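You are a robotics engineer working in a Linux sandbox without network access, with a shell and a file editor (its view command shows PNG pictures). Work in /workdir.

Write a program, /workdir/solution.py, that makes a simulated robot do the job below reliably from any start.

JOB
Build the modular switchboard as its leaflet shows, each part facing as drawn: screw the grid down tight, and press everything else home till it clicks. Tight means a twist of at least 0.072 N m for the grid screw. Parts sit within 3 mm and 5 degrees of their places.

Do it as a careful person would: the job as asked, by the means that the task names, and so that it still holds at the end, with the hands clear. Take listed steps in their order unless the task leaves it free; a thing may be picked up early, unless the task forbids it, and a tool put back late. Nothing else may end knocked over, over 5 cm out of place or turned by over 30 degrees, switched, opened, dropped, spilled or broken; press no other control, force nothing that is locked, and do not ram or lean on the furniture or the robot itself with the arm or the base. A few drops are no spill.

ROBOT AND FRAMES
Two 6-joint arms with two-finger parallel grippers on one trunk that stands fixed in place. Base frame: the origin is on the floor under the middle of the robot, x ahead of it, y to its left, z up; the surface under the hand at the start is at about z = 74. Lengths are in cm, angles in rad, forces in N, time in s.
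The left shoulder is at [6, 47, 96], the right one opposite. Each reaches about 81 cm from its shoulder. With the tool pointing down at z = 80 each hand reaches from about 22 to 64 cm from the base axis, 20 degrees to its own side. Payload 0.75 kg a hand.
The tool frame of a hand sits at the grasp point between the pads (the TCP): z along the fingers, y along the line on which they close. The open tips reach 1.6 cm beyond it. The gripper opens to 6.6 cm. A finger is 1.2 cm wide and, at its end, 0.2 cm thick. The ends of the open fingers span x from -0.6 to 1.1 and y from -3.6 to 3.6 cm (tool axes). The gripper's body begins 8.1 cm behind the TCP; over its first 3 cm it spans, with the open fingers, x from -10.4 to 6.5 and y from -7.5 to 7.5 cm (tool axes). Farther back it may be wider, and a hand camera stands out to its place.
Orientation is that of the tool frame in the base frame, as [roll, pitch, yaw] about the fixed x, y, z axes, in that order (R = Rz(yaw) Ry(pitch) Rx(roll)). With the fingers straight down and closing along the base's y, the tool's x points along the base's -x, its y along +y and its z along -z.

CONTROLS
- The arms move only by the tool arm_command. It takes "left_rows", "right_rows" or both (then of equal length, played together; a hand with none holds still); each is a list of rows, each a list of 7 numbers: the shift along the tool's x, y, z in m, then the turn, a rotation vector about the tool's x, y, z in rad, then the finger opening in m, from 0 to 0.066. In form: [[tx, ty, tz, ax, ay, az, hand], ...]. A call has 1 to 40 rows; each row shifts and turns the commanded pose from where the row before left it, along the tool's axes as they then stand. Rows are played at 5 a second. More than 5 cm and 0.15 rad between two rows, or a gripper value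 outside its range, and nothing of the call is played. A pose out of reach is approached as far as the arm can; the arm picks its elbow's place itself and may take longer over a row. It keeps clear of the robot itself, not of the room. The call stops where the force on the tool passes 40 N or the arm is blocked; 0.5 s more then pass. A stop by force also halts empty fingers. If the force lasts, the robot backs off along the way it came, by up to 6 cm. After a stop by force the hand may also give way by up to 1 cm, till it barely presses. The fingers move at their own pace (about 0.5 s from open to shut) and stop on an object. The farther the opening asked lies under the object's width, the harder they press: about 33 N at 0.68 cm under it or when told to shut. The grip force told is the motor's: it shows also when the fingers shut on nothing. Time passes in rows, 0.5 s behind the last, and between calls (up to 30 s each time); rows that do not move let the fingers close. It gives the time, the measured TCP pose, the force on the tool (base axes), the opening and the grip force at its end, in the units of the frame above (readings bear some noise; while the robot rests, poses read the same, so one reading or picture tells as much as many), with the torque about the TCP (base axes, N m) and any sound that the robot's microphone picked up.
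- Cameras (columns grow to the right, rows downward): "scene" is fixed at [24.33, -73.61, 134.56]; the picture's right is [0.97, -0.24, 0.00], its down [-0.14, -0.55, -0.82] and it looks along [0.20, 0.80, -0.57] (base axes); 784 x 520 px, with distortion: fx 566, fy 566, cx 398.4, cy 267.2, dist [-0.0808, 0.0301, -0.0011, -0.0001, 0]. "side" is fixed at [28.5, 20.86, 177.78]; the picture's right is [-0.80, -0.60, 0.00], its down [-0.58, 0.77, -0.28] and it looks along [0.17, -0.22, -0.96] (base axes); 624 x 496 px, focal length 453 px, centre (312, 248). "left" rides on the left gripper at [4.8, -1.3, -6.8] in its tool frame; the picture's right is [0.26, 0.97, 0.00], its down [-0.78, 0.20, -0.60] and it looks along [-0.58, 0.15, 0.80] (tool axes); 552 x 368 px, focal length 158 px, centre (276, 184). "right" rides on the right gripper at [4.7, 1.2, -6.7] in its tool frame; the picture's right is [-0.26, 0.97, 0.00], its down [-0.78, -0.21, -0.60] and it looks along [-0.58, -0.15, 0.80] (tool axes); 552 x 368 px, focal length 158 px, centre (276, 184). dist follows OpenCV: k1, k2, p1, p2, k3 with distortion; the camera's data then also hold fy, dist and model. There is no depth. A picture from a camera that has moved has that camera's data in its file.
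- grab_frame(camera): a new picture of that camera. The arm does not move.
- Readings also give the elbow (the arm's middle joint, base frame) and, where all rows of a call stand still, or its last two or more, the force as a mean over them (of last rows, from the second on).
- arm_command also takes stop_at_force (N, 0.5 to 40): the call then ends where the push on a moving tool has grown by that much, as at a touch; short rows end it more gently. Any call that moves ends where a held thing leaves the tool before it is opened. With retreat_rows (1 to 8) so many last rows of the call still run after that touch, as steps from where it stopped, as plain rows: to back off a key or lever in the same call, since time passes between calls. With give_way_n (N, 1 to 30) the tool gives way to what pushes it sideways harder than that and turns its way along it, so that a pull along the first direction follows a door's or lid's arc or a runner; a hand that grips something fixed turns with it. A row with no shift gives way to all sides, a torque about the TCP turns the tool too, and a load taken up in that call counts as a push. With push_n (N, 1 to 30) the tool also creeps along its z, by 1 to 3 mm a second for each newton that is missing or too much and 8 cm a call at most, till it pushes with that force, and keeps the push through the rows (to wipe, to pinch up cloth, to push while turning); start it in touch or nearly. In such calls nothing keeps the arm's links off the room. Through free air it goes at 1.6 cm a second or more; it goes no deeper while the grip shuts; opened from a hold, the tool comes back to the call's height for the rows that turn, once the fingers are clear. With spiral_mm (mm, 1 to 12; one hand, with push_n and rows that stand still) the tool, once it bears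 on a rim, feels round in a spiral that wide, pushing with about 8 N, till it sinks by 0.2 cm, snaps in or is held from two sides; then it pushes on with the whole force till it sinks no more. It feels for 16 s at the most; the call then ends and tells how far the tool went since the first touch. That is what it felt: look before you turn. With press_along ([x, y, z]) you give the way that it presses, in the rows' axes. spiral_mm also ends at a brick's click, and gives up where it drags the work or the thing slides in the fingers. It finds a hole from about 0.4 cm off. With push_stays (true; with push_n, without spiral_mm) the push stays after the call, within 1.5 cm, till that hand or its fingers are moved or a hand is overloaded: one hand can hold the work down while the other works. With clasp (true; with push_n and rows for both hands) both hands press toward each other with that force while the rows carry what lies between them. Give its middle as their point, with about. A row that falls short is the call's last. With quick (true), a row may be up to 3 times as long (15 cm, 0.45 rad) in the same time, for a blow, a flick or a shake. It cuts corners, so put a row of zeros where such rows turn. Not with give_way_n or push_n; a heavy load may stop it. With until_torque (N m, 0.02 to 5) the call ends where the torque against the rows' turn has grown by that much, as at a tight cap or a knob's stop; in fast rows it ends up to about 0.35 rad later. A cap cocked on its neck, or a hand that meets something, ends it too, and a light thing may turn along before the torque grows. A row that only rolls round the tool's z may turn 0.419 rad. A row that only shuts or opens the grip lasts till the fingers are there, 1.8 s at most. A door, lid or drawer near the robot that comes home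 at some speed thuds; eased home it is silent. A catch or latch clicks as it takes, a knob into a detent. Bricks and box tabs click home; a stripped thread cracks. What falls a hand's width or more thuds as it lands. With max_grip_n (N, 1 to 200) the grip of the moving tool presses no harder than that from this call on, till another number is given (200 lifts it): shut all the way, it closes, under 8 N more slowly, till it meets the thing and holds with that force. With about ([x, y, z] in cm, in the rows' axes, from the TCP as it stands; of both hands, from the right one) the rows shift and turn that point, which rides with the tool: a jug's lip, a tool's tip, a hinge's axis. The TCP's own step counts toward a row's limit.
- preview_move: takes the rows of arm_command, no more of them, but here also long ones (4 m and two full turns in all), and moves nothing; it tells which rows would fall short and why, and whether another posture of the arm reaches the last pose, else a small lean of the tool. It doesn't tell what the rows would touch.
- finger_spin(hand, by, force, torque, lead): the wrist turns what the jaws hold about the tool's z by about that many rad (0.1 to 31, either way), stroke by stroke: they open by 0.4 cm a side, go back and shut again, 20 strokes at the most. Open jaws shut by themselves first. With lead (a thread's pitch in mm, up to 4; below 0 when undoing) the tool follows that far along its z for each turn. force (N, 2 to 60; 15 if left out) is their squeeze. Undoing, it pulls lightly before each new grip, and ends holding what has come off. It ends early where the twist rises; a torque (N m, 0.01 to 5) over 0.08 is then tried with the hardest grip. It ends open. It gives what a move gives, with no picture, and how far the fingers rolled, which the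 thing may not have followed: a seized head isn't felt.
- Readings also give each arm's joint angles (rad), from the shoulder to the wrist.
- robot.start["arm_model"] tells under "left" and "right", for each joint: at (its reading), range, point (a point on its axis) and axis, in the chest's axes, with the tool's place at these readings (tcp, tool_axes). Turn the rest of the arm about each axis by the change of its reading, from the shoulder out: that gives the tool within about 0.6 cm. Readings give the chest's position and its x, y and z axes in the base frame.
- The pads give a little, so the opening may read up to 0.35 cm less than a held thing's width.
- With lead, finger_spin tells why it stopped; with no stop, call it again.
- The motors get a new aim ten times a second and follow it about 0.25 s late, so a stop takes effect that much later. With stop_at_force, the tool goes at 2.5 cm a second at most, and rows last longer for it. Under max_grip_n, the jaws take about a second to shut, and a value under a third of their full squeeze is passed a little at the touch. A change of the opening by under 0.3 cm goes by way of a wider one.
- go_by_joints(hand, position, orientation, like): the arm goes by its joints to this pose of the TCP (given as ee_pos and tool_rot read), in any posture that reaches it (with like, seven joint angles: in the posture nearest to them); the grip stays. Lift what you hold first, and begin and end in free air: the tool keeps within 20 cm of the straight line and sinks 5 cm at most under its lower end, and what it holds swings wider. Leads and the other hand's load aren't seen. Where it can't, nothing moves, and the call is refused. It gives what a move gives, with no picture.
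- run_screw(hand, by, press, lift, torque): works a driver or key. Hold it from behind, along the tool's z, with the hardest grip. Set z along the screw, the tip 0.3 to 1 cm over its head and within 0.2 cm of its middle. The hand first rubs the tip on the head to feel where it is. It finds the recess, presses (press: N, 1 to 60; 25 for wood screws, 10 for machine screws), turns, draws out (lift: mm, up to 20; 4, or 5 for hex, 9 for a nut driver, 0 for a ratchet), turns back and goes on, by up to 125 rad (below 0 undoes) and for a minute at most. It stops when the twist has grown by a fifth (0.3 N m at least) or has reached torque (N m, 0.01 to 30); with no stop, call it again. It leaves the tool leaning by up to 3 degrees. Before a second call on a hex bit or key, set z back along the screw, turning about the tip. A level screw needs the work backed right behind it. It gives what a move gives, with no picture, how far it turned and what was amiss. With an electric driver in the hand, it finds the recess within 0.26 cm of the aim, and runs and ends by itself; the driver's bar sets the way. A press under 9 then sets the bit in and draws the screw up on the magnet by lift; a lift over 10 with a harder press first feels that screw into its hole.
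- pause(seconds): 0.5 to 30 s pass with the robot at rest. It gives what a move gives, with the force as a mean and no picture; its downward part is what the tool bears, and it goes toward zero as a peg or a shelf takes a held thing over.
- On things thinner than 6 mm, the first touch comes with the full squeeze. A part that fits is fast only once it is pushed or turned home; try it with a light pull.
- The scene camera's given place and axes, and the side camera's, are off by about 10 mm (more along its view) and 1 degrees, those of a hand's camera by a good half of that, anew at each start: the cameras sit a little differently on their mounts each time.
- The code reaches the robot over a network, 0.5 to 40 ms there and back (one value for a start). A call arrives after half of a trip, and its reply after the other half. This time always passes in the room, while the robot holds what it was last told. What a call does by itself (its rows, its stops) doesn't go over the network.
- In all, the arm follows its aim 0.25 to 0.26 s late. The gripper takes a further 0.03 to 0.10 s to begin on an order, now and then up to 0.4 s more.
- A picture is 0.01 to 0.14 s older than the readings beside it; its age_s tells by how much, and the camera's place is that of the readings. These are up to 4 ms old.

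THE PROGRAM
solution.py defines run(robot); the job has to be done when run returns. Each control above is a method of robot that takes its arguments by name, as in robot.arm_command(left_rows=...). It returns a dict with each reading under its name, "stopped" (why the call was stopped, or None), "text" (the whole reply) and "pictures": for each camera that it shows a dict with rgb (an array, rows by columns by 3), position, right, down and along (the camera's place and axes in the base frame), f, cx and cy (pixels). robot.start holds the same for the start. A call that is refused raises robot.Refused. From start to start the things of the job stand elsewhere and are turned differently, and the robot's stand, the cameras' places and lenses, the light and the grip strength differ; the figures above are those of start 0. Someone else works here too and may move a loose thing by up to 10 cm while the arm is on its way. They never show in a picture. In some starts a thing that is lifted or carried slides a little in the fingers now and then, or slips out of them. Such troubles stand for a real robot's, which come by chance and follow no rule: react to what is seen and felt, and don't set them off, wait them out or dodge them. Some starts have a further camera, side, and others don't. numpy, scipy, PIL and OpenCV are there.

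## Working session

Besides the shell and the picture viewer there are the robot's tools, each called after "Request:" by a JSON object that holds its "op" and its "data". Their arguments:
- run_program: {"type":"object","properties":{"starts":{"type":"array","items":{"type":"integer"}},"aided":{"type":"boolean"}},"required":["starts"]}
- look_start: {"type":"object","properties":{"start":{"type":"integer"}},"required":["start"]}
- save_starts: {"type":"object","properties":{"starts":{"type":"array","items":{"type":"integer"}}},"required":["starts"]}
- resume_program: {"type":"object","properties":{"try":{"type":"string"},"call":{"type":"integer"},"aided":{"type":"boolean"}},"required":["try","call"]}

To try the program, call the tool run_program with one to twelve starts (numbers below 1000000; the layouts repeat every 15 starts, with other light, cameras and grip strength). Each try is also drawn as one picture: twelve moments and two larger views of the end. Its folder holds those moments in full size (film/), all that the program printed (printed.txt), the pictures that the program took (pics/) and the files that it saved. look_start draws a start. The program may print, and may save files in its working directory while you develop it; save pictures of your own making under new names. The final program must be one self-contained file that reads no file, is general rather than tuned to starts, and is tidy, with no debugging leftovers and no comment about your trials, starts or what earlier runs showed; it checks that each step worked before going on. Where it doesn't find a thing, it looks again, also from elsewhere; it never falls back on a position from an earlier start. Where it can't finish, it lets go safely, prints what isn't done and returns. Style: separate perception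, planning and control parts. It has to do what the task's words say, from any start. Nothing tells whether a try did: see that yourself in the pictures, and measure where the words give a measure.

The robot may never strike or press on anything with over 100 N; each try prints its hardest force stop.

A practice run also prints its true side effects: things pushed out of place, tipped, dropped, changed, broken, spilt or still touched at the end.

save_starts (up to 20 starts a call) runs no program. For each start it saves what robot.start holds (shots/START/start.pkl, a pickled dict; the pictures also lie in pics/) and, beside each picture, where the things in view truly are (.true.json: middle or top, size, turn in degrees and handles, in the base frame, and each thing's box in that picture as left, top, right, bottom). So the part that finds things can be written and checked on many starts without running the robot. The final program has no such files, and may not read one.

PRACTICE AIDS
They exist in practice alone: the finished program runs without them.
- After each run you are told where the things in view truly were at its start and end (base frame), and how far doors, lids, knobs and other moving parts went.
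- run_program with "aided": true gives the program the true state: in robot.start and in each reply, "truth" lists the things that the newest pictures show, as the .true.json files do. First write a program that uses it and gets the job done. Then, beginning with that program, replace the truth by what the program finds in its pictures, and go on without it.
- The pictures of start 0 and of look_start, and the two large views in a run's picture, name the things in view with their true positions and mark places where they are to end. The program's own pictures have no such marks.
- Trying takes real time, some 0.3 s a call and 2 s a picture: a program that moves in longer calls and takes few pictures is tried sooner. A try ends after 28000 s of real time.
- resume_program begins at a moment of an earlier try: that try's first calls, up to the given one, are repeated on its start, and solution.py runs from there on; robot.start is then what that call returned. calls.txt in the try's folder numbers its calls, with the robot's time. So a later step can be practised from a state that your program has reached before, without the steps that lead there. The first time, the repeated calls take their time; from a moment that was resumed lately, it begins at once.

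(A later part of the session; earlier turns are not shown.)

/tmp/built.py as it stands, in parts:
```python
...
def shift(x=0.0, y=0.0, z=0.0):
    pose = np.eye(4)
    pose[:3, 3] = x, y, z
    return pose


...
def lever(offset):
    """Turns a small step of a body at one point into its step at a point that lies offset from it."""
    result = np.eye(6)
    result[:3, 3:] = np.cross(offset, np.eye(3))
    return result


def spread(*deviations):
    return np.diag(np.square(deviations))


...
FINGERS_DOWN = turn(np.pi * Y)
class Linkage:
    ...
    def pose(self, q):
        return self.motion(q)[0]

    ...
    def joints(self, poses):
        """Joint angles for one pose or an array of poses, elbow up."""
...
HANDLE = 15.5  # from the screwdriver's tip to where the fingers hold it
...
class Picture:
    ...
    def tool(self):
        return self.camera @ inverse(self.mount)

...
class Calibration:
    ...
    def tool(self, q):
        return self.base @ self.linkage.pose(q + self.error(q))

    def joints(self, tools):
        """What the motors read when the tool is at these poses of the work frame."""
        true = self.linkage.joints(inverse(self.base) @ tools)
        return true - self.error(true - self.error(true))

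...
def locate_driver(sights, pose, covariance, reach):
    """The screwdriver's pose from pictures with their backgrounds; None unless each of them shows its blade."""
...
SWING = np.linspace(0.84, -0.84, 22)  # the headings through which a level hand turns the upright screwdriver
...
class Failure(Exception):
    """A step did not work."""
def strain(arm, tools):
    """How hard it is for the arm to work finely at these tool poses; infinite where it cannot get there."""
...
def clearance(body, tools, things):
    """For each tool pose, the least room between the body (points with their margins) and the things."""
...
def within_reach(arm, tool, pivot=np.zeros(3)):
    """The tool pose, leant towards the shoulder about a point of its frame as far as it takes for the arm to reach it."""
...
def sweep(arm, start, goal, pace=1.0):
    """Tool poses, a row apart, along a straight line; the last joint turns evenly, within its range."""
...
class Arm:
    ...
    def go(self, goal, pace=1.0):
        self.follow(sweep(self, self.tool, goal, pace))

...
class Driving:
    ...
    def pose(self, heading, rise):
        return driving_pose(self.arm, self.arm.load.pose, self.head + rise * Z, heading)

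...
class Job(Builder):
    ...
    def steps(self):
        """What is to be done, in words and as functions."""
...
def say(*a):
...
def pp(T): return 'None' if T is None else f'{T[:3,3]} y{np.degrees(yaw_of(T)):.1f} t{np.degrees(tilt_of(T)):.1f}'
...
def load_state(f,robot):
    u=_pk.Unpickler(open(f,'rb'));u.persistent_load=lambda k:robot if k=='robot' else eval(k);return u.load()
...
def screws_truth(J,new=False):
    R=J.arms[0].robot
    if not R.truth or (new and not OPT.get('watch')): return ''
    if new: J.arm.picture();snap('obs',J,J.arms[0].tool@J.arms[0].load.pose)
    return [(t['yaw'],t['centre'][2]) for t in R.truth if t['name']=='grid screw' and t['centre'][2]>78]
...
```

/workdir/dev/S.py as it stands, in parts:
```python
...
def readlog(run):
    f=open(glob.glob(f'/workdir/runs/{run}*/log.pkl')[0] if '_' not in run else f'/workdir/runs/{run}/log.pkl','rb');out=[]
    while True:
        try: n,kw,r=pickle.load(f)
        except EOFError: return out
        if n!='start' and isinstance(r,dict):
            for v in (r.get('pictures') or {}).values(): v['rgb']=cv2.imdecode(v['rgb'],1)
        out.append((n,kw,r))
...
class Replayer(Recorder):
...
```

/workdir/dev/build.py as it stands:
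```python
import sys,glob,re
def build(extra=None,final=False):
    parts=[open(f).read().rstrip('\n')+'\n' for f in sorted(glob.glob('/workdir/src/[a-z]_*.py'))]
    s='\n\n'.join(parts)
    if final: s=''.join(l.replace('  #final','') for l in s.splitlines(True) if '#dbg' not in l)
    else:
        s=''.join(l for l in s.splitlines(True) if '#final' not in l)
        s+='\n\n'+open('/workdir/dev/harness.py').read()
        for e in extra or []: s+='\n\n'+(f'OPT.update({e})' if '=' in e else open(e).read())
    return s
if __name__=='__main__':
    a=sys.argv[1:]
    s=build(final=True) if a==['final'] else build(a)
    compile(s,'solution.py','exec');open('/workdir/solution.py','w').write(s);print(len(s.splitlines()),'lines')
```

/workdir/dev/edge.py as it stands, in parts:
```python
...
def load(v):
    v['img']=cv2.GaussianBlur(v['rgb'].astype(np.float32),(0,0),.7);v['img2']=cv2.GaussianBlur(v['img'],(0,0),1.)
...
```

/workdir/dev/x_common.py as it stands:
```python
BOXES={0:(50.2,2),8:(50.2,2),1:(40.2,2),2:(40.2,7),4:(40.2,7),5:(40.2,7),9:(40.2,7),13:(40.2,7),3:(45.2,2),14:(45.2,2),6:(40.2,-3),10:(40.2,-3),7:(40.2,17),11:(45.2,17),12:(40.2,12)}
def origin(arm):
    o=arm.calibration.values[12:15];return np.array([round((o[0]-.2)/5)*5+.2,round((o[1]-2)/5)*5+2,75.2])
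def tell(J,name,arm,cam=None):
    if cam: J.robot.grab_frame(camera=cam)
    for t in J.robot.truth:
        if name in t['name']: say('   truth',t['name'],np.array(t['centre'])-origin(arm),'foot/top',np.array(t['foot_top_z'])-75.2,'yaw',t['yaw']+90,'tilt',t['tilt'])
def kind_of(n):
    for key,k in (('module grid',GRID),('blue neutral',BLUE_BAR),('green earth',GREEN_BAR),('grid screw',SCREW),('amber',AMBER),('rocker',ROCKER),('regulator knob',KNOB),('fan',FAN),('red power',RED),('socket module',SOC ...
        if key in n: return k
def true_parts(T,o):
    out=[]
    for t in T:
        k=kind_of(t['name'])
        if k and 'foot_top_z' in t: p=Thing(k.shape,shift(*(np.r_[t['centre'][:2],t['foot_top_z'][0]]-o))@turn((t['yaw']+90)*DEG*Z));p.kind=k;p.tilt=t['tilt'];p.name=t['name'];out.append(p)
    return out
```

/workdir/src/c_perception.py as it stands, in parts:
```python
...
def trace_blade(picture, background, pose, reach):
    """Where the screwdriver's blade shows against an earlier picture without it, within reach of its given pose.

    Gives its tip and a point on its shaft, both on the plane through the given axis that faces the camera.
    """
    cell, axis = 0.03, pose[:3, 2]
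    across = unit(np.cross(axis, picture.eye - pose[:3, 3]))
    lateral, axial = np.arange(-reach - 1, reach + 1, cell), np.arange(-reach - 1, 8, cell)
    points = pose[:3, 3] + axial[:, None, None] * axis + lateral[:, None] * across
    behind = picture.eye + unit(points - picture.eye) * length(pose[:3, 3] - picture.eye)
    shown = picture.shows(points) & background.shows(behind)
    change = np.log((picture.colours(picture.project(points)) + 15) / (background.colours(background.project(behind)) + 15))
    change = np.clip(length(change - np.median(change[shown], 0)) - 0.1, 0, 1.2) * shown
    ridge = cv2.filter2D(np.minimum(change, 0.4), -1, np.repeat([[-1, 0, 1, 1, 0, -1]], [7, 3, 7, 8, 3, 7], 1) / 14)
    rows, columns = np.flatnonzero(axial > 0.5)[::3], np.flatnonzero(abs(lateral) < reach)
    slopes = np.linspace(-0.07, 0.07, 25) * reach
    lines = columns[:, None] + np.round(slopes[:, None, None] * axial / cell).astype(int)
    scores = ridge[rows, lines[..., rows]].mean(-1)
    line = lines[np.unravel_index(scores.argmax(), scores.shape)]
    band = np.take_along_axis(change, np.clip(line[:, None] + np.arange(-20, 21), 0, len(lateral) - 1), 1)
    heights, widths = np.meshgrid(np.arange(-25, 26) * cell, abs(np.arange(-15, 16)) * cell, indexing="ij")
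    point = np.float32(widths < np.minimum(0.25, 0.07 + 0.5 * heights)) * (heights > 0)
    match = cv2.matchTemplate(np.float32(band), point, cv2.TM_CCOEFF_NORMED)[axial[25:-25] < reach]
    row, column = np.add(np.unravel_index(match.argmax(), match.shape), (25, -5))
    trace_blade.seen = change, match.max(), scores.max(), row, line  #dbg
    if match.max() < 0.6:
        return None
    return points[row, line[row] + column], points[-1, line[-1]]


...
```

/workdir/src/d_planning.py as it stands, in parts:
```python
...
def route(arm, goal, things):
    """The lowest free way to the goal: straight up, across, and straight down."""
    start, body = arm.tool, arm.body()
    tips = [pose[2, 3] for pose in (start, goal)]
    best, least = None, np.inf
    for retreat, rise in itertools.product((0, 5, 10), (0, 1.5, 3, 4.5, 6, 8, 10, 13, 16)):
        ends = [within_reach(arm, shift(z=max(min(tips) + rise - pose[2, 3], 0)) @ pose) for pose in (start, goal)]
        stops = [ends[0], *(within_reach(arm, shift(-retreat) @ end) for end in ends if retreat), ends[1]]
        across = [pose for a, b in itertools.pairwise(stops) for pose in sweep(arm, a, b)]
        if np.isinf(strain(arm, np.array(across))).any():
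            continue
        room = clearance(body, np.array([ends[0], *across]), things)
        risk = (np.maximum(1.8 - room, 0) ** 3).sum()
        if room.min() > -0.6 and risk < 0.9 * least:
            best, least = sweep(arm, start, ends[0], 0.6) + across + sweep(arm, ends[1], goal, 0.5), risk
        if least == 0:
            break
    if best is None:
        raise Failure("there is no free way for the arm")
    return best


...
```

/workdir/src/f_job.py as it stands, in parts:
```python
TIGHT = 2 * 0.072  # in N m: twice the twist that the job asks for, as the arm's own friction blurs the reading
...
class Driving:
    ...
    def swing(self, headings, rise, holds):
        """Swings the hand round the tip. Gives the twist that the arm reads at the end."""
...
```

```bash
cd /workdir && cat dev/S.py dev/ed.py dev/obs.py dev/l.sh; ls runs | tail -15; grep -h "SEAT 6" runs/051_*/say.txt; df -h . | tail -1
```

```text
import sys,pickle,json,glob,time,linecache
sys.path.insert(0,'/workdir')
from dev.build import build
from dev.mont import mont
_src=build();open('/tmp/built.py','w').write(_src)
exec(compile(_src,'/tmp/built.py','exec'))
def readlog(run):
    f=open(glob.glob(f'/workdir/runs/{run}*/log.pkl')[0] if '_' not in run else f'/workdir/runs/{run}/log.pkl','rb');out=[]
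    while True:
        try: n,kw,r=pickle.load(f)
        except EOFError: return out
        if n!='start' and isinstance(r,dict):
            for v in (r.get('pictures') or {}).values(): v['rgb']=cv2.imdecode(v['rgb'],1)
        out.append((n,kw,r))
def overlay(pic,things,others=(),sc=2,fingers=False):
    im=cv2.resize(np.clip(pic.rgb,0,255).astype(np.uint8),None,fx=sc,fy=sc,interpolation=cv2.INTER_CUBIC)
    if fingers: cv2.drawContours(im,cv2.findContours(cv2.resize(pic.fingers.astype(np.uint8),None,fx=sc,fy=sc),cv2.RETR_LIST,1)[0],-1,(255,0,255),1)
    for t in things:
        for u in pic.project(edge_points(pic,t,[o for o in (*things,*others) if o is not t],4)[0]): cv2.circle(im,tuple(np.round(((u+.5)*sc-.5)*16).astype(int)),14,(0,255,255),-1,cv2.LINE_AA,4)
    return im
def P4(p,R):
    T=np.eye(4);T[:3,:3]=R;T[:3,3]=p;return T
exec(open('/workdir/dev/x_common.py').read())
class Stub:
    def __init__(s,st): s.start=st
def replay(run,n=None,cal=None):
    """pictures of a run with the calibration applied; each has .other (tool of the other arm), .truth, .call"""
    LG=readlog(run);cal=cal or (f'/workdir/runs/{run}/cal.pkl' if n is None else None)
    st=LG[0][2] if n is None else pickle.load(open(f'/workdir/shots/{n}/start.pkl','rb'));A={s:Arm(Stub(st),s,[]) for s in('left','right')};out=[]
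    for a,c in zip(A.values(),pickle.load(open(cal or f'/workdir/dev/cal{n}.pkl','rb'))):
        c['linkage']=a.linkage;a.calibration.__dict__.update(c)
    for i,(name,kw,r) in enumerate(LG):
        if isinstance(r,str): continue
        if name!='grab_frame':
            for a in A.values(): a.read(r)
        elif kw['camera'] in A:
            a=A[kw['camera']];a.robot.grab_frame=lambda camera:r
            p=a.picture();p.side=a.side;p.call=i;p.raw=r['pictures'][a.side]['rgb'];p.truth=r.get('truth');p.origin=origin(a);p.other=A['left' if a.side=='right' else 'right'].tool;out.append(p)
    return out
def fitdims(make,dims,groups,reaches=(3,2,2),sig=.15):
    """groups: list of [pictures,pose,cov,others]"""
    from scipy.optimize import least_squares
    keys=list(dims);x0=np.array([dims[k] for k in keys],float);x=x0.copy()
    for reach in reaches:
        O=[];sh=make(**dict(zip(keys,x)))
        for gi,g in enumerate(groups):
            for p in g[0]:
                t=Thing(sh,g[1]);pts,nr=edge_points(p,t,g[3],3)
                if not len(pts): continue
                px,st=nearest_edges(p,p.project(pts),nr,reach);eye=apply(inverse(g[1]),p.eye)
                E=sh.outline(eye);loc=apply(inverse(g[1]),pts);d=E[:,1]-E[:,0]
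                fr=np.clip(((loc[:,None]-E[:,0])*d).sum(-1)/(d*d).sum(-1),0,1);idx=length(loc[:,None]-E[:,0]-fr[...,None]*d).argmin(1)
                m=st>6;O.append((gi,p,eye,idx[m],fr[np.arange(len(idx)),idx][m,None],px[m],nr[m]))
        def res(v):
            sh=make(**dict(zip(keys,v[:len(keys)])));st=v[len(keys):].reshape(-1,6);o=[(v[:len(keys)]-x0)/sig*.3]
            for gi,p,eye,idx,fr,px,nr in O:
                E=sh.outline(eye);o.append(((p.project(apply(nudged(groups[gi][1],st[gi]),E[idx,0]*(1-fr)+E[idx,1]*fr))-px)*nr).sum(1))
            return np.concatenate(o+[s/np.sqrt(np.diag(g[2])) for s,g in zip(st,groups)])
        s=least_squares(res,np.r_[x,np.zeros(6*len(groups))],loss='cauchy',f_scale=.4,max_nfev=8);x=s.x[:len(keys)]
        for g,st in zip(groups,s.x[len(keys):].reshape(-1,6)): g[1]=nudged(g[1],st)
    print({k:round(float(v),2) for k,v in zip(keys,x)},np.median(abs(s.fun)).round(2))
    return make(**dict(zip(keys,x)))
def zoom(pic,things,centre,half=45,sc=4,others=(),gamma=1):
    u=pic.project(np.array(centre,float));M=np.array([[sc,0,(half-u[0])*sc],[0,sc,(half-u[1])*sc]])
    im=cv2.warpAffine(getattr(pic,'raw',None) if hasattr(pic,'raw') else np.clip(pic.rgb,0,255).astype(np.uint8),M,(int(2*half*sc),int(2*half*sc)),flags=cv2.INTER_CUBIC)
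    if gamma!=1: im=(255*(im/255.)**gamma).astype(np.uint8)
    for t in things:
        for v in pic.project(edge_points(pic,t,[o for o in (*things,*others) if o is not t],3)[0]): cv2.circle(im,tuple(np.round((M@[*v,1])*16).astype(int)),14,(0,255,255),-1,cv2.LINE_AA,4)
    return im
def set5(ks=range(6)):
    out=[]
    for d in pickle.load(open('/workdir/dev/set5.pkl','rb')):
        if d['k'] in ks:
            raw=cv2.imdecode(d['png'],1);p=Picture(dict(rgb=raw,f=157.9,cx=276,cy=184),None,d['w'],d['mount'],d['camera']);p.raw=raw;p.k=d['k'];p.truth=d['truth'];p.origin=d['origin'];out.append(p)
    return out
def all_true(n):
    seen=[]
    for f in sorted(glob.glob(f'/workdir/shots/{n}/pics/*.true.json')):
        for t in json.load(open(f))['things']:
            if not any(s['name']==t['name'] and length(np.subtract(s['centre'],t['centre']))<.5 for s in seen): seen.append(t)
    return seen
def views_of(P,kind,far=18):
    V=[]
    for p in P:
        if not p.truth: continue
        parts=true_parts(p.truth,p.origin)
        for t in parts:
            if t.kind is kind and t.tilt<3:
                e=apply(inverse(t.pose),p.eye)-[0,0,kind.shape.high[2]];c=apply(t.pose,kind.shape.surface())
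                if length(e)<far and p.shows(c).all() and not p.blocked(c,[o for o in parts if o is not t]).mean()>.1: V.append((length(e),p,t,e,[o for o in parts if o is not t]))
    return sorted(V,key=lambda v:v[0])
def survey(n):
    D,seen,o=pickle.load(open(f'/workdir/dev/set{n}.pkl','rb'));out=[]
    for d in D:
        raw=cv2.imdecode(d['png'],1);p=Picture(dict(rgb=raw,f=d['f'],cx=276,cy=184),d['joints'],d['w'],d['mount'],d['camera']);p.raw=raw;p.truth=seen;p.origin=o;p.side=d['side'];p.call=d['call'];p.n=n
        if p.eye[2]<37: out.append(p)
    return out,true_parts(seen,o)
SETS=(15,17,18,21,22,26,27,40)
def closeup(pic,centre,half=3.2,n=200,things=(),others=(),up=Z,gamma=1):
    a=unit(np.array(centre,float)-pic.eye);r=unit(np.cross(a,up+[1e-3,0,0]));d=np.cross(a,r);D=length(centre-pic.eye)
    g=lattice(*[np.linspace(-half,half,n)]*2);px=pic.project(centre+g[:,:1]*d+g[:,1:]*r).reshape(n,n,2).astype(np.float32)
    im=cv2.remap(pic.raw if hasattr(pic,'raw') else np.clip(pic.rgb,0,255).astype(np.uint8),px,None,cv2.INTER_CUBIC)
    if gamma!=1: im=(255*(im/255.)**gamma).astype(np.uint8)
    for t in things:
        q=edge_points(pic,t,[o for o in (*things,*others) if o is not t],2)[0]-pic.eye
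        for v in (np.c_[q@r,q@d]/(q@a)[:,None]*D/half+1)*(n-1)/2: cv2.circle(im,tuple(np.round(v*16).astype(int)),10,(0,255,255),-1,cv2.LINE_AA,4)
    return im
def sheet(ims,cols,name='v/a.png'):
    ims=list(ims)+[0*ims[0]]*(-len(ims)%cols)
    cv2.imwrite('/workdir/'+name,np.vstack([np.hstack(ims[i:i+cols]) for i in range(0,len(ims),cols)])[...,::-1])
def label(im,s):
    im=np.ascontiguousarray(im);cv2.putText(im,str(s),(2,11),0,.38,(0,0,0),3,cv2.LINE_AA);cv2.putText(im,str(s),(2,11),0,.38,(255,255,0),1,cv2.LINE_AA);return im
def fitted(n):
    out=[]
    for name,pose in pickle.load(open('/workdir/dev/fitted.pkl','rb'))[n]:
        k=kind_of(name);t=Thing(k.shape,pose);t.kind=k;t.name=name;out.append(t)
    return out
def all_views(kind,far=20,sets=SETS,cache={}):
    V=[]
    for n in sets:
        if n not in cache: cache[n]=survey(n)[0]
        parts=fitted(n)
        for t in parts:
            if t.kind is kind:
                o=[x for x in parts if x is not t]+[Thing(BOX)];c=apply(t.pose,kind.shape.surface());c=c[c[:,2]>c[:,2].max()-.2]
                for p in cache[n]:
                    e=apply(inverse(t.pose),p.eye)-[0,0,kind.shape.high[2]]
                    if length(e)<far and p.shows(c).all() and not p.blocked(c,o).mean()>.1: V.append((length(e),p,t,e,o))
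    return sorted(V,key=lambda v:v[0])
def mosaic(P,z,xs=(-16,22),ys=(-43,42),c=.1):
    a,b=np.arange(xs[1],xs[0],-c),np.arange(ys[1],ys[0],-c);g=lattice(a,b,[z]).reshape(len(a),len(b),3);S=0;W=1e-30
    for p in P:
        w=p.shows(g)*((p.eye[2]-z)/length(g-p.eye))**30/length(g-p.eye)**4;S=S+w[...,None]*p.colours(p.project(g));W=W+w
    im=np.ascontiguousarray(np.clip(S/W[...,None],0,255).astype(np.uint8))
    for x in range(-15,25,5):
        for y in range(-40,45,5): cv2.drawMarker(im,(int((ys[1]-y)/c),int((xs[1]-x)/c)),(0,255,255),0,5)
    return im
def builder(n):
    LG=readlog(f'025_start{n}');J=Builder(Stub(LG[0][2]))
    for a,c in zip(J.arms,pickle.load(open(f'/workdir/runs/025_start{n}/cal.pkl','rb'))): c['linkage']=a.linkage;a.calibration.__dict__.update(c)
    J.loose=[Part(t.kind,t.pose) for t in fitted(n)]+([Part(KNOB,shift(5.95,-14.3))] if n==15 else [])
    return J
import copy,io
class Done(Exception): pass
class Replayer(Recorder):
    class Refused(Exception): pass
    def __init__(s,LG,i): s.LG,s.i=LG,i;s.start=LG[0][2];s.truth=None;s.moved=0;s.last=LG[i][2]
    def __getattr__(s,name):
        def call(**kw):
            s.i+=1
            if s.i>=len(s.LG) or s.LG[s.i][0]!=name: raise Done(s.i)
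            r=s.LG[s.i][2]
            if isinstance(r,str): raise s.Refused(r)
            if r.get('truth'): s.truth=r['truth']
            return r
        return call
def seat_calls(run):
    return {int(l.split()[2]):int(l[1:l.index(']')]) for l in open(f'/workdir/runs/{run}/say.txt') if ' SEAT ' in l}
def snaps(run,tag=None,calls=None):
    """(call, tag, builder, picture, extra) as dumped by snap() in a run"""
    LG=readlog(run);f=open(f'/workdir/runs/{run}/snaps.pkl','rb')
    while True:
        try: i,t,blob=pickle.load(f)
        except EOFError: return
        if (tag and t!=tag) or (calls is not None and i not in calls): continue
        R=Replayer(LG,i-1);u=pickle.Unpickler(io.BytesIO(blob));u.persistent_load=lambda k:R if k=='robot' else None if k=='none' else eval(k);J,x=u.load()
        p=J.arm.picture();p.raw=LG[i][2]['pictures'][J.arm.side]['rgb'];p.truth=R.truth;p.origin=origin(J.arm);R.i-=1
        yield i,t,J,p,x
def helds(kind=None):
    for d in pickle.load(open('/workdir/dev/held.pkl','rb')):
        if kind is None or d['kind']==kind.name:
            raw=cv2.imdecode(d['png'],1);p=Picture(dict(rgb=raw,f=d['f'],cx=276,cy=184),None,d['w'],d['mount'],d['camera']);p.raw=raw
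            p.__dict__.update({k:d[k] for k in('run','call','holds','pose','purchase','side','true')});p.kind=DRIVER if d['kind']=='screwdriver' else kind_of(d['kind']);yield p
import re
def sub(f,a,b):
    p='/workdir/src/'+{'a':'a_geometry','b':'b_models','c':'c_perception','d':'d_planning','e':'e_control','f':'f_job'}[f]+'.py';s=open(p).read()
    if '...' in a.split('\n'):
        x,y=a.split('\n...\n');assert s.count(x)==1,(s.count(x),x);i=s.index(x);j=s.index(y,i+len(x))+len(y);s=s[:i]+b+s[j:]
    else:
        assert s.count(a)==1,(s.count(a),a);s=s.replace(a,b)
    open(p,'w').write(s)
from dev.S import *
ims=[]
for i,t,J,p,x in snaps(sys.argv[1],'obs'):
    ims.append(label(closeup(p,np.array([0,9*np.sign(x[1,3]) if x is not None else -9,5.3]),1.2,180,gamma=.8),i))
sheet(ims[-32:],8)
# sh dev/l.sh RUN from to [width]
awk -F'[][]' -v a=$2 -v b=$3 '$2>=a && $2<=b' /workdir/runs/$1/say.txt | grep -v " look " | sed 's/ \[[^]]*\] y[-0-9.]* t[0-9.]* hold/ hold/' | cut -c1-${4:-170}
048_start7
049_start7
050_start7
051_start0
051_start1
051_start10
051_start11
051_start12
051_start14
051_start2
051_start3
051_start6
051_start7
051_start8
051_start9
[650] SEAT 6 tighten a grid screw call 650 t 992.3
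[451] SEAT 6 tighten a grid screw call 451 t 637.6
[507] SEAT 6 tighten a grid screw call 507 t 744.8
/dev/vda        252G  6.4G   75G   8% /
```

```bash
cd /workdir && cp -r src bak/src_051 && sh dev/l.sh 051_start7 500 560 200; sh dev/l.sh 051_start6 451 560 200 | head -40; cat dev/x_common.py
```

```text
[502] stroke [-0.04 0.03 -0.02] 3.68 True w 0.64 -1.7 -0.04 [(-155.0, 79.3), (-89.0, 79.3)]
[507] SEAT 6 tighten a grid screw call 507 t 744.8
[507] PLAN driver -6.86 [15.33 -9.62 0.53] [[-1. 0. 0. ] [15.84 0. 0.53]] [0.45 0.87 1.17 -0.01 1.05 2.12]
[510] confirm screwdriver 0.84 <-13 -10 -5|0.3 0.0 -0.3> 0.0
[513] confirm screwdriver 0.73 <2 1 -1|-0.1 0.0 0.0> 0.0
[515] at <0 1 -6|0.2 0.2 0.3> [-8.1 3.4 2.4]
[518] held 61 74 <4 13 27|-0.5 -0.9 0.6> w 3.25
[525] FAILURE there is no free way for the arm
[538] set down <-2 -3 -16|-0.1 -0.1 -0.1> [8.7 -3.8 -4. ]
[540] PLAN driver -7.68 [15.33 -9.62 0.63] [[-1. 0. 0. ] [15.84 0. 0.38]] [0.44 0.87 1.17 -0.01 1.05 2.12]
[543] confirm screwdriver 0.77 <9 -14 -6|-0.0 -0.0 -0.0> 0.0
[546] confirm screwdriver 0.75 <-4 1 -6|-0.1 -0.0 -0.1> 0.0
[548] at <2 7 -2|0.1 -0.1 -0.1> [-5.2 1.8 0.7]
[551] held 62 74 <9 -21 59|-0.8 -2.1 -0.6> w 3.25
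[558] FAILURE there is no free way for the arm
[451] SEAT 6 tighten a grid screw call 451 t 637.6
[457] found screwdriver [15.1 -9.69 0.67] y1.4 t83.0 0.73 0.0
[457] PLAN driver -5.55 [15.1 -9.69 0.67] [[-0.91 0. -0.42] [14.39 0. 7.13]] [0.7 1.05 0.85 0.1 0.82 2.23]
[460] confirm screwdriver 0.65 <6 -3 1|-2.4 0.2 -1.9> 0.0
[463] confirm screwdriver 0.66 <6 5 -0|-0.1 0.0 -0.0> 0.0
[465] at <-9 -8 20|-0.2 0.0 -0.1> [-0.3 0.7 12.1]
[468] held 60 84 <9 -4 -13|0.0 0.6 -0.1> w 3.3
[475] set down <0 -1 -11|-0.0 -0.0 0.2> [4.3 0.1 -2.8]
[477] PLAN driver -9.98 [-4. 13.13 2.95] [[-1. 0. 0. ] [15.84 0. 0.38]] [0.56 0.42 2.05 0.14 0.65 2.11]
[480] confirm screwdriver 1.05 <7 -8 -10|-0.8 0.2 2.0> 0.0
[483] confirm screwdriver 1.03 <1 3 -10|0.2 0.0 0.1> 0.0
[485] at <-8 -0 -13|0.1 0.0 0.2> [2.5 -1.1 -4.2]
[488] held 59 72 <-2 -2 15|-0.5 -0.5 0.1> w 3.17
[498] head [-0.01 -8.99 4.98] 45 64 [array([11., 1., 11.]), array([-4., -9., 11.])]
[505] Traceback (most recent call last): File "solution.py", line 2530, in run try: globals().get('experiment',_run)(R) ~~~~~~~~~~~~~~~~~~~~~~~~~~~~~~~~^^^ File "solution.py", line 2439, in run job.bu
[505] END clock 727.0 real 986.39 cpu 67.04 MB 242
BOXES={0:(50.2,2),8:(50.2,2),1:(40.2,2),2:(40.2,7),4:(40.2,7),5:(40.2,7),9:(40.2,7),13:(40.2,7),3:(45.2,2),14:(45.2,2),6:(40.2,-3),10:(40.2,-3),7:(40.2,17),11:(45.2,17),12:(40.2,12)}
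def origin(arm):
    o=arm.calibration.values[12:15];return np.array([round((o[0]-.2)/5)*5+.2,round((o[1]-2)/5)*5+2,75.2])
def tell(J,name,arm,cam=None):
    if cam: J.robot.grab_frame(camera=cam)
    for t in J.robot.truth:
        if name in t['name']: say('   truth',t['name'],np.array(t['centre'])-origin(arm),'foot/top',np.array(t['foot_top_z'])-75.2,'yaw',t['yaw']+90,'tilt',t['tilt'])
def kind_of(n):
    for key,k in (('module grid',GRID),('blue neutral',BLUE_BAR),('green earth',GREEN_BAR),('grid screw',SCREW),('amber',AMBER),('rocker',ROCKER),('regulator knob',KNOB),('fan',FAN),('red power',RED),('socket module',SOCKET),('blank',BLANK),('bell',BELL),('cover',COVER)):
        if key in n: return k
def true_parts(T,o):
    out=[]
    for t in T:
        k=kind_of(t['name'])
        if k and 'foot_top_z' in t: p=Thing(k.shape,shift(*(np.r_[t['centre'][:2],t['foot_top_z'][0]]-o))@turn((t['yaw']+90)*DEG*Z));p.kind=k;p.tilt=t['tilt'];p.name=t['name'];out.append(p)
    return out
```

```bash
cd /workdir && cat > /tmp/a.py <<'E'
from dev.S import *
import dev.S as S
LG=readlog('051_start7');R=Replayer(LG,507);J=load_state('runs/051_start7/state6.pkl',R)
oroute=S.route
def route2(arm,goal,things):
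    try: return oroute(arm,goal,things)
    except Failure:
        print('fail',arm.side,pp(arm.tool@FINGERS_DOWN),pp(goal@FINGERS_DOWN),arm.q,arm.calibration.joints(goal))
        start,body=arm.tool,arm.body();tips=[start[2,3],goal[2,3]]
        for retreat,rise in itertools.product((0,5,10),(0,6,16)):
            ends = [within_reach(arm, shift(z=max(min(tips) + rise - pose[2, 3], 0)) @ pose) for pose in (start, goal)]
            stops = [ends[0], *(within_reach(arm, shift(-retreat) @ end) for end in ends if retreat), ends[1]]
            across = [pose for a, b in itertools.pairwise(stops) for pose in sweep(arm, a, b)]
            st=strain(arm,np.array(across));print(retreat,rise,np.isinf(st).sum(),len(st),clearance(body,np.array(across),things).min(), arm.calibration.joints(np.array(across))[st.argmax()])
        raise
S.route=route2
try: J.steps()[6][1]()
except (Failure,Done) as e: print(repr(e))
E
python3 - < /tmp/a.py
```

```text
[0] PLAN driver -6.86 [15.33 -9.62 0.53] [[-1. 0. 0. ] [15.84 0. 0.53]] [0.45 0.87 1.17 -0.01 1.05 2.12]
[0] confirm screwdriver 0.84 <-13 -10 -5|0.3 0.0 -0.3> 0.0
[0] confirm screwdriver 0.73 <2 1 -1|-0.1 0.0 0.0> 0.0
[0] at <0 1 -6|0.2 0.2 0.3> [-8.1 3.4 2.4]
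[0] held 61 74 <4 13 27|-0.5 -0.9 0.6> w 3.25
fail right [ 10.39 -12.14   8.55] y-51.5 t41.1 [ -4.84 -22.9   10.02] y0.0 t20.0 [0.76 0.98 0.91 0.57 0.69 1.42] [ 1.08  0.54  1.54 -0.39  0.91  1.25]
0 0 0 10 -0.7155398161372231 [0.79 0.9  1.03 0.47 0.65 1.4 ]
0 6 0 11 -0.9479588200874041 [0.79 0.83 0.96 0.41 0.78 1.49]
0 16 0 13 -0.996088361983748 [0.78 0.78 0.72 0.35 1.03 1.63]
5 0 0 13 -1.7533446259182754 [0.79 0.9  1.06 0.6  0.61 1.39]
5 6 0 14 -2.224588631577804 [0.79 0.81 1.01 0.52 0.72 1.51]
5 16 0 16 -2.6435298451474756 [0.8  0.74 0.82 0.41 0.95 1.67]
10 0 0 17 -2.7071977883255416 [0.81 0.88 1.1  0.61 0.59 1.39]
10 6 0 16 -3.4533483681142627 [0.81 0.79 1.06 0.52 0.7  1.52]
10 16 0 19 -3.7305382672303278 [0.81 0.71 0.87 0.41 0.92 1.68]
Failure('there is no free way for the arm')
```

```bash
cd /workdir && cat > /tmp/e.py <<'E'
from dev.ed import sub
sub('d','''    for retreat, rise in itertools.product((0, 5, 10), (0, 1.5, 3, 4.5, 6, 8, 10, 13, 16)):''','''    retreats = np.array([(0, 0), (-5, 0), (0, 5), (-10, 0), (-3, 10)]) * [1, np.sign(arm.linkage.shoulder[1])]
    for retreat, rise in itertools.product(retreats, (0, 1.5, 3, 4.5, 6, 8, 10, 13, 16)):''')
sub('d','''shift(-retreat) @ end) for end in ends if retreat), ends[1]]''','''shift(*retreat) @ end) for end in ends if retreat.any()), ends[1]]''')
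sub('c','''    lines = columns[:, None] + np.round(slopes[:, None, None] * axial / cell).astype(int)''','''    lines = np.clip(columns[:, None] + np.round(slopes[:, None, None] * axial / cell).astype(int), 5, len(lateral) - 6)''')
E
python3 - < /tmp/e.py; python3 dev/build.py "state='051_start6/state6.pkl'" until=9 fails=0 watch=1
```

```text
2543 lines
```

Request:
{"op": "resume_program", "data": {"try": "051_start6", "call": 451, "aided": true}}

```text
start 6: the program ran to its end; ended at 894 s after 237 calls; force stops 0; side effects: grid driver is still touched; picture: runs/052_start6/film.png
truly, at the start (base frame, cm): grey module grid middle [36.2, 24.0, 77.6], turned -90.0 degrees; blue neutral bar middle [53.6, -17.1, 75.9], turned -177.0 degrees; green earth bar middle [57.2, -23.5, 75.9], turned -90.0 degrees; amber indicator module middle [31.3, -40.6, 76.9], turned -34.0 degrees; white rocker switch middle [33.7, -18.2, 76.9], turned 67.0 degrees; white rocker switch middle [40.0, -32.4, 76.9], turned -90.0 degrees; white rocker switch middle [29.9, -27.0, 76.9], turned 84.0 degrees; fan regulator middle [48.8, -39.3, 77.4], turned 155.0 degrees; red power switch middle [32.5, -32.4, 76.9], turned -90.0 degrees; socket module middle [49.0, -31.3, 76.9], turned 24.0 degrees; cream blank module middle [37.1, -26.5, 76.9], turned -30.0 degrees; white rocker switch middle [52.2, -22.0, 76.9], turned 146.0 degrees; grey bell push middle [46.1, -22.3, 76.9], turned -11.0 degrees; white cover plate middle [51.8, 24.0, 77.7], turned -90.0 degrees; black regulator knob middle [55.7, -39.5, 75.9], turned 90.0 degrees; wooden wall box middle [40.2, -3.0, 77.7], turned -90.0 degrees
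truly, at the end (base frame, cm): grey module grid middle [40.1, -2.8, 79.5], turned -90.0 degrees; blue neutral bar middle [43.1, -2.9, 76.5], turned -91.0 degrees; green earth bar middle [37.1, -2.9, 76.5], turned -90.0 degrees; grid screw middle [40.1, -11.9, 79.3], turned 9.0 degrees; amber indicator module middle [31.3, -40.6, 76.9], turned -34.0 degrees; white rocker switch middle [33.7, -18.2, 76.9], turned 67.0 degrees; white rocker switch middle [40.0, -32.4, 76.9], turned -90.0 degrees; white rocker switch middle [29.9, -27.0, 76.9], turned 84.0 degrees; fan regulator middle [48.8, -39.3, 77.4], turned 155.0 degrees; red power switch middle [32.5, -32.4, 76.9], turned -90.0 degrees; socket module middle [49.0, -31.3, 76.9], turned 24.0 degrees; cream blank module middle [37.1, -26.5, 76.9], turned -30.0 degrees; white rocker switch middle [52.3, -22.0, 76.9], turned 142.0 degrees; grey bell push middle [46.1, -22.3, 76.9], turned -11.0 degrees; white cover plate middle [51.8, 24.0, 77.7], turned -90.0 degrees; black regulator knob middle [55.7, -39.5, 75.9], turned 90.0 degrees
```

```bash
cd /workdir; sh dev/l.sh 052_start6 40 400 200 | head -90
```

```text
[47] head [0.02 -9.01 5.01] 41 64 [array([11., 1., 10.]), array([-4., -10., 11.])]
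[54] tip 0.84 3.2 <127 -35 -60|-3.3 18.2 0.0> [1.3 -0.23 2.46] 0.93 181 192
[61] tip 0.84 1.6 <-159 33 -23|4.0 -8.7 -0.0> [-1.68 0.34 1.18] 0.82 109 119
[68] tip 0.84 0.8 <15 15 -12|0.4 -5.9 0.0> [0.05 0.13 0.6 ] 0.89 185 192
[75] tip 0.84 0.8 <-6 -13 11|-0.2 0.6 -0.0> [0. -0.16 1.05] 0.93 102 121
[96] friction [0.27 0.22 0.2 0.18 0.15 0.14 0.11 0.08 0.07 0.03 0.02 0.07 0.09 0.12 0.11 0.14 0.15 0.19 0.23 0.21 0.23]
[103] tip -0.84 0.8 <12 4 1|-2.7 3.6 0.0> [0.11 0.14 0.53] 0.91 181 192
[110] tip -0.84 0.8 <-1 -1 -4|-0.2 -1.4 0.0> [-0.06 -0.05 0.66] 0.85 101 116
[118] tip 0.84 0.8 <13 -6 15|-0.2 -1.9 -0.0> [0.1 0.07 0.83] 0.9 184 192
[125] tip 0.84 0.8 <8 8 1|0.2 -2.2 -0.0> [0.04 0.12 0.66] 0.91 109 121
[132] tip 0.84 0.8 <-5 -3 -7|-0.1 0.9 -0.0> [-0.03 -0.15 0.73] 0.9 181 192
[138] turn 0.76 [-0.09] [0.09 -0.05 -0.24] 3.14 -2.9 [(126.0, 79.3)]
[140] turn 0.68 [-0.06] [0.09 -0.04 -0.26] 3.14 -3.2 [(126.0, 79.3)]
[142] turn 0.6 [-0.06] [0.11 -0.1 -0.26] 3.14 -3.0 [(126.0, 79.3)]
[144] turn 0.52 [-0.04] [0.14 -0.17 -0.3 ] 3.14 -2.9 [(126.0, 79.3)]
[146] turn 0.44 [-0.02] [0.17 -0.16 -0.31] 3.14 -2.9 [(126.0, 79.3)]
[148] turn 0.36 [-0.03] [0.15 -0.19 -0.3 ] 3.14 -3.0 [(126.0, 79.3)]
[150] turn 0.28 [0.01] [0.06 -0.13 -0.31] 3.14 -2.8 [(126.0, 79.3)]
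[152] turn 0.2 [-0.] [0.02 -0.14 -0.32] 3.14 -3.2 [(126.0, 79.3)]
[154] turn 0.12 [-0.] [0.01 -0.1 -0.34] 3.14 -3.8 [(126.0, 79.3)]
[156] turn 0.04 [0.02] [0.03 -0.21 -0.45] 3.14 -0.3 [(128.0, 79.3)]
[158] turn -0.04 [-0.02] [0.02 -0.2 -0.46] 3.14 -0.3 [(124.0, 79.3)]
[160] turn -0.12 [-0.02] [0.01 -0.18 -0.45] 3.14 1.4 [(124.0, 79.3)]
[162] turn -0.2 [-0.01] [-0.01 -0.16 -0.44] 3.14 1.3 [(123.0, 79.3)]
[164] turn -0.28 [-0.02] [-0.01 -0.15 -0.45] 3.14 3.0 [(118.0, 79.3)]
[166] turn -0.36 [-0.03] [-0.03 -0.08 -0.45] 3.14 2.3 [(114.0, 79.3)]
[168] turn -0.44 [0.] [-0.03 -0.24 -0.44] 3.14 2.2 [(109.0, 79.3)]
[170] turn -0.52 [0.01] [-0.08 -0.07 -0.43] 3.14 2.2 [(105.0, 79.3)]
[172] turn -0.6 [-0.08] [-0.08 -0.15 -0.42] 3.14 1.9 [(100.0, 79.3)]
[174] turn -0.68 [-0.07] [-0.08 -0.11 -0.44] 3.14 2.8 [(96.0, 79.3)]
[176] turn -0.76 [-0.11] [-0.07 -0.13 -0.43] 3.14 2.6 [(91.0, 79.3)]
[178] turn -0.84 [-0.1] [-0.11 -0.14 -0.43] 3.14 2.2 [(86.0, 79.3)]
[188] tip 0.84 0.8 <-18 11 -1|0.2 0.2 0.0> [-0.11 0.03 0.92] 0.92 104 120
[194] turn 0.76 [-0.07] [0.21 -0.05 -0.42] 3.14 -3.4 [(86.0, 79.3)]
[196] turn 0.68 [-0.09] [0.16 -0.03 -0.43] 3.14 -2.3 [(84.0, 79.3)]
[198] turn 0.6 [-0.03] [0.16 -0.04 -0.45] 3.14 -2.9 [(80.0, 79.3)]
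[200] turn 0.52 [-0.06] [0.15 -0.06 -0.46] 3.14 -3.9 [(75.0, 79.3)]
[202] turn 0.44 [0.02] [0.15 -0.14 -0.47] 3.14 -3.5 [(71.0, 79.3)]
[204] turn 0.36 [0.06] [0.13 -0.12 -0.49] 3.14 -4.0 [(66.0, 79.3)]
[206] turn 0.28 [0.05] [0.04 -0.08 -0.49] 3.14 -3.6 [(61.0, 79.3)]
[208] turn 0.2 [0.01] [0.05 -0.04 -0.48] 3.14 -4.0 [(57.0, 79.3)]
[210] turn 0.12 [0.07] [0.04 -0.14 -0.52] 3.14 -5.1 [(52.0, 79.3)]
[212] turn 0.04 [0.09] [0.01 -0.07 -0.54] 3.14 -4.0 [(48.0, 79.3)]
[214] turn -0.04 [0.07] [0. -0.04 -0.54] 3.14 5.4 [(44.0, 79.3)]
[216] turn -0.12 [0.09] [-0. -0.09 -0.53] 3.14 2.6 [(39.0, 79.3)]
[218] turn -0.2 [0.11] [-0. -0.06 -0.54] 3.14 2.0 [(35.0, 79.3)]
[221] turn -0.28 [0.19 0.05] [0.01 -0.05 -0.53] 3.14 1.9 [(30.0, 79.3)]
[225] turn -0.36 [0.21 0.09 0.02] [-0.01 0.05 -0.53] 3.1 1.5 [(26.0, 79.3)]
[227] turn -0.44 [0.13] [-0.03 0.06 -0.52] 3.1 1.8 [(22.0, 79.3)]
[230] turn -0.52 [0.15 0.07] [-0. -0.02 -0.52] 3.1 2.1 [(18.0, 79.3)]
[232] turn -0.6 [0.14] [0. 0.05 -0.49] 3.1 1.3 [(14.0, 79.3)]
[235] turn -0.68 [0.2 0.06] [0.03 0.04 -0.5 ] 3.07 1.5 [(9.0, 79.3)]
[237] LAST FAILURE the screwdriver slips in the fingers
[237] too many failures
[237] END clock 893.8 real 259.11 cpu 18.66 MB 212
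```

```bash
cd /workdir && ls runs | grep -E "^04[5-9]|^050"; for r in 048_start7 049_start7 050_start7; do echo == $r; grep -v " look " runs/$r/say.txt | cut -c1-150 | tail -32; done; sh dev/l.sh 051_start6 250 451 | grep stroke
```

```text
045_start7
046_start7
047_start7
048_start7
049_start7
050_start7
== 048_start7
[4] x axis [-0. -1. 0.] [0.41 0.91 1.06 0.11 1.17 2.02]
[10] [([55.5, 17.5, 76.7], -90.0, 0)]
[11] w 3.02
[13] w 3.02 [([55.2, 17.3, 79.7], -92.0, 5)]
[16] [0.81 -0.02 2.08 0.11 1.09 0.01]
[17] [0.81 -0.02 2.08 0.11 -0.54 0.01] [0.812, -0.019, 0.0, 2.08, 0.112, -0.543, 0.012] 586.6
[20] flipped [1.2 0.39 1.88 1.43 -1.27 -0.81] [1.196, 0.394, 0.0, 1.881, 1.428, -1.269, -0.813] <5 2 -10|0.1 0.3 0.1> 2.99 592.0
[21] <-13 3 -11|0.1 0.5 -0.2> [0.76 3.46 -3.52 -2.02 -9.37 1.59] [0. 0. 1.5]
[22] <1 -7 -12|-0.2 0.0 0.2> [-0.19 -4.53 3.46 -2.33 1.91 -3.61] [-1.7 4.2 0.7]
[23] <-1 -8 -15|0.2 0.1 -0.1> [-0.34 -4.89 3.54 0.66 -1.83 1.3 ] [1.7 -5.4 -3.8]
[25] view 17 [0.31 -0.52 0.8 ]
[29] 275 314 [-0.13 -0.03 -0. ] y-0.1 t0.1 [] [([40.1, 8.0, 79.3], 1.0, 0)]
[29] view 17 [-0.2 -0.63 0.75]
[32] 357 397 [-0.1 -0.01 0.03] y-0.4 t0.1 [] [([40.1, 8.0, 79.3], 1.0, 0)]
[32] view 17 [-0.03 -0.69 0.72]
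[35] 332 372 [-0.13 -0.01 -0.02] y-0.5 t0.2 [] [([40.1, 8.0, 79.3], 1.0, 0)]
[35] END clock 616.8 real 42.16 cpu 2.36 MB 137
== 049_start7
[0] head [0.06 -9.02 5. ] 74 104
[0] driver 94 169 <166 101 37|3.9 -5.3 0.0>
[8] driver 58 121 <13 -0 3|0.8 -0.5 -0.0> tip [0.11 0. 0.59]
[17] driver 66 123 <-2 7 -8|0.5 0.2 -0.0> tip [0.01 -0.03 0.5 ]
[19] ('air', 0.4) kin [-0.07 -0. 0.45] seen [-0.01 0.2 0.56] 0.57 w 2.99 [1.5 -4.1 -5.1] [1.0]
[21] ('air', 0) kin [-0.11 0.01 0.35] seen [-0.11 -0.03 0.32] 0.54 w 2.99 [3.1 -3.9 -4.5] [1.0]
[23] ('air', -0.4) kin [-0.07 0. 0.58] seen [-0. 0.01 0.63] 0.52 w 2.99 [-4.1 1. 1.8] [1.0]
[25] ('air', -0.8) kin [-0.04 0.04 0.54] seen [-0.09 0.02 0.53] 0.42 w 2.99 [-4. 2.1 0.5] [1.0]
[30] over kin [-0.01 0.02 0.33] seen [0. 0.06 0.34] 0.5 w 2.99 [0.2 1.3 -3.8] [1.0]
[32] 0 kin [-0.06 -0.02 -0.02] seen [-0.1 -0.19 -0.09] 0.59 w 2.99 [-0.3 -0.1 0.7] [1.0]
[32] dq [-0.66 0.93 -1.77 1. -1.89 -0.8 ]
[34] -0.3 kin [-0.05 -0.11 -0.23] seen [-0.03 -0.01 -0.22] 0.52 w 2.99 [-1.7 4.6 0.6] [1.0]
[34] dq [-0.1 2.96 -0.59 1.25 -4.53 -0.54]
[36] -0.7 kin [-0.02 -0.28 -0.63] seen [-0.08 -0.35 -0.62] 0.58 w 2.99 [-0.5 1.6 1. ] [1.0]
[36] dq [-0.07 1.55 0.38 4.32 -4.77 -7.63]
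[38] 0.6 kin [0.06 0.06 -0.91] seen [-0.13 -0.01 -0.89] 0.51 w 2.99 [1.5 -4.7 -5.3] [1.0]
[40] 0.4 kin [-0.08 0.04 -0.92] seen [-0.09 -0. -0.99] 0.49 w 2.99 [2. -5.6 -4.9] [1.0]
[42] 0.2 kin [-0.07 0.05 -0.87] seen [-0.04 -0.04 -0.93] 0.46 w 2.99 [2.7 -3.6 -5.2] [1.0]
[44] -0.0 kin [-0.11 0.06 -0.92] seen [0.01 0.28 -0.9 ] 0.53 w 2.99 [0.7 -2.7 -1.8] [1.0]
[46] -0.2 kin [-0.08 0.02 -0.81] seen [-0.16 -0.06 -0.8 ] 0.48 w 2.99 [-3.1 1.2 2.2] [1.0]
[48] -0.4 kin [-0.16 -0. -0.77] seen [-0.24 -0.01 -0.79] 0.49 w 2.99 [-4.9 1.6 1.8] [1.0]
[50] -0.6 kin [-0.14 -0. -0.71] seen [-0.14 -0.06 -0.75] 0.49 w 2.99 [-4. 0.6 1.1] [1.0]
[52] -0.8 kin [-0.12 0.05 -0.71] seen [-0.1 0.06 -0.71] 0.54 w 2.99 [-4.4 2.3 1.8] [1.0]
[54] up kin [-0.04 0.11 0.89] seen [-0.02 0.06 0.91] 0.55 w 2.99 [0.2 -0.3 -4. ] [1.0]
[54] END clock 677.1 real 58.53 cpu 5.03 MB 109
== 050_start7
[0] head [0.06 -9.02 5. ] 74 104
[0] driver 94 169 <166 101 37|3.9 -5.3 0.0>
[9] driver <44 -54 61|-2.4 0.6 0.0> tip [0.46 -0.56 1.2 ]
[18] driver <-5 -15 5|0.1 0.6 0.0> tip [-0.1 -0.11 0.62]
[27] driver <0 -3 2|-0.7 0.0 0.0> tip [-0.12 -0.03 0.45]
[27] held [[-1. -0.02 -0.07] [14.6 0.32 2.95]]
[29] ('air', 0.4) kin [-0.11 0.04 0.38] seen [-0.18 0.12 0.38] w 2.99 [2.9 -4.4 -5.5] [1.0]
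[31] ('air', 0) kin [-0.09 0.08 0.36] seen [-0.14 0.31 0.36] w 2.99 [3.2 -3.4 -6.4] [1.0]
[33] ('air', -0.4) kin [-0.07 -0.07 0.49] seen [-0.05 0.21 0.49] w 2.99 [-3.5 2.3 0.7] [1.0]
[35] ('air', -0.8) kin [0.01 0.06 0.54] seen [0.17 0.29 0.54] w 2.99 [-4.5 1.7 0.7] [1.0]
[41] over kin [-0.12 -0.02 0.09] seen [0.05 -0.2 0.09] w 2.99 [0.8 -4.1 -4.1] [1.0]
[43] 0 kin [0.01 0.01 0.01] seen [0.01 -0. 0.01] w 2.99 [-2.2 4. 1.3] [1.0]
[43] dq [0.2 0.9 -3.47 4.59 0.09 -3.65]
[45] -0.3 kin [0.05 -0.01 -0.24] seen [0.06 -0.04 -0.24] w 2.99 [-0.6 3.8 1.8] [1.0]
[45] dq [1.1 1.29 -0.78 1.89 -0.18 -1.74]
[47] -0.7 kin [0.1 -0.01 -0.35] seen [-0. 0.02 -0.35] w 2.99 [-0.3 3.6 4.6] [1.0]
[47] dq [1.11 7.07 -0.75 2.23 0.35 4.17]
[49] 0.6 kin [0.2 -0.08 -0.34] seen [0.01 0.03 -0.34] w 2.99 [1.6 -3.9 -1.6] [-2.0]
[51] 0.4 kin [0.14 -0.13 -0.33] seen [0. 0.01 -0.33] w 2.99 [2.4 -3.5 -3.1] [-14.0]
[53] 0.2 kin [0.15 -0.24 -0.36] seen [-0. 0.04 -0.35] w 2.99 [1.3 -4. -1.5] [-25.0]
[55] -0.0 kin [0.01 -0.13 -0.38] seen [-0.01 0.05 -0.38] w 2.99 [2.5 -3.5 -2.8] [-36.0]
[57] -0.2 kin [0.15 -0.22 -0.37] seen [-0.03 0.05 -0.37] w 2.99 [-3.6 1.9 3.4] [-47.0]
[59] -0.4 kin [0.3 -0.08 -0.42] seen [0.01 0.07 -0.41] w 2.93 [-2.1 0.6 4.5] [-50.0]
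[60] ! w 0.0 stopped in row 5 (left hand): the held thing left the tool
[60] Traceback (most recent call last): File "solution.py", line 2235, in run try: globals().get('experiment',_run)(R) ~~~~~~~~~~~~~~~~~~~~~~~~~~~~~~~
[60] END clock 686.8 real 77.6 cpu 5.28 MB 126
[293] stroke [-0.09 0.01 0.04] 5.19 False w 0.79 1.6 0.01 [(50.0, 80.1)]
[301] stroke [0.04 -0.07 -0. ] 5.18 False w 0.79 6.1 0.05 [(115.0, 79.7)]
[309] stroke [0.02 -0.05 0.05] 5.2 False w 0.79 4.8 -0.02 [(-178.0, 79.6)]
[317] stroke [-0.01 -0.04 0.04] 5.2 False w 0.79 6.5 0.02 [(-117.0, 79.6)]
[325] stroke [-0.04 -0.03 -0.03] 5.19 False w 0.79 6.5 0.06 [(-55.0, 79.5)]
[333] stroke [-0.07 -0.01 -0.02] 5.19 False w 0.79 5.7 -0.02 [(5.0, 79.4)]
[341] stroke [-0.09 0.01 -0.03] 5.19 False w 0.79 4.1 0.03 [(63.0, 79.4)]
[349] stroke [0. -0.04 0.03] 5.2 False w 0.79 5.4 0.02 [(126.0, 79.3)]
[390] stroke [-0.02 -0.01 0.04] 5.2 False w 0.79 -0.1 0.04 [(-144.0, 79.7)]
[399] stroke [0.02 0.01 0.05] 5.19 False w 0.79 1.2 0.02 [(-81.0, 79.6)]
[407] stroke [-0.05 -0. -0.03] 5.19 False w 0.82 7.0 0.08 [(-14.0, 79.6)]
[415] stroke [-0.02 0. 0.01] 5.19 False w 0.79 3.7 0.03 [(53.0, 79.5)]
[423] stroke [-0.08 -0. 0. ] 5.19 False w 0.79 6.1 0.05 [(119.0, 79.4)]
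[431] stroke [-0.04 -0.01 0.01] 5.19 False w 0.79 3.3 -0.02 [(-176.0, 79.4)]
[439] stroke [-0.05 -0.01 -0.01] 5.19 False w 0.82 6.4 0.05 [(-110.0, 79.3)]
[447] stroke [-0.01 0.04 -0.02] 5.19 False w 0.79 5.9 0.04 [(124.0, 79.3)]
```

```bash
cd /workdir && cat > /tmp/e.py <<'E'
from dev.ed import sub
sub('c','''    slopes = np.linspace(-0.07, 0.07, 25) * reach
    lines = np.clip(columns[:, None] + np.round(slopes[:, None, None] * axial / cell).astype(int), 5, len(lateral) - 6)''',
'''    slopes = np.linspace(-0.06, 0.06, 25)[:, None] - lateral[columns] / HANDLE
    lines = np.clip(columns[:, None] + np.round(slopes[..., None] * axial / cell).astype(int), 5, len(lateral) - 6)''')
sub('c','''def locate_driver(sights, pose, covariance, reach):
...
np.zeros(6)''','''def locate_driver(sights, pose, reach):
    """The screwdriver's pose from pictures with their backgrounds; None unless each of them shows its blade."""
    about_handle = lever(-HANDLE * pose[:3, 2])
    covariance = about_handle @ spread(0.4, 0.4, 0.4 * reach, 0.03 * reach, 0.03 * reach, 1e-3) @ about_handle.T
    stiffness, pull = np.linalg.inv(covariance), np.zeros(6)''')
sub('f','''            expected, reach = arm.tool @ arm.load.pose, 0.8 + 0.75 * rise
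...
reach)), reach)''','''            expected = arm.tool @ arm.load.pose
            seen = locate_driver(sights, expected, 0.8 + 0.75 * rise)''')
sub('f','''        for heading, free in zip(SWING[1:], friction):
...
        return np.mean(twists)''','''        twists = [0, 0]
        for heading, free in zip(SWING[1:], friction):
            twists = [*twists[-2:], self.swing([heading], self.PRESS, holds) - free]
            say('  turn', heading, np.array(twists), (arm.tool @ arm.load.pose)[:3, 3] - self.head, arm.width, arm.force[2], screws_truth(self.workplace, True))  #dbg
            if np.mean(twists) > TIGHT or arm.width < width - 0.05:
                break
        slips = arm.width < width - 0.05
        twist = np.mean(twists[slips:])
        self.swing([min(heading + 0.03, SWING[0])], self.PRESS, holds)
        arm.go(shift(z=self.HOVER + 0.4) @ arm.tool, 0.06)
        if slips and twist < TIGHT:
            raise Failure("the screwdriver slips in the fingers")
        self.swing(SWING[SWING >= heading][::-1], self.HOVER, holds)
        return twist''')
E
python3 - < /tmp/e.py; sed -i 's/twists\[slips:\]/twists[1:] if slips else twists/' src/f_job.py; python3 dev/build.py "state='051_start6/state6.pkl'" until=9 fails=0 watch=1
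```

```text
2545 lines
```

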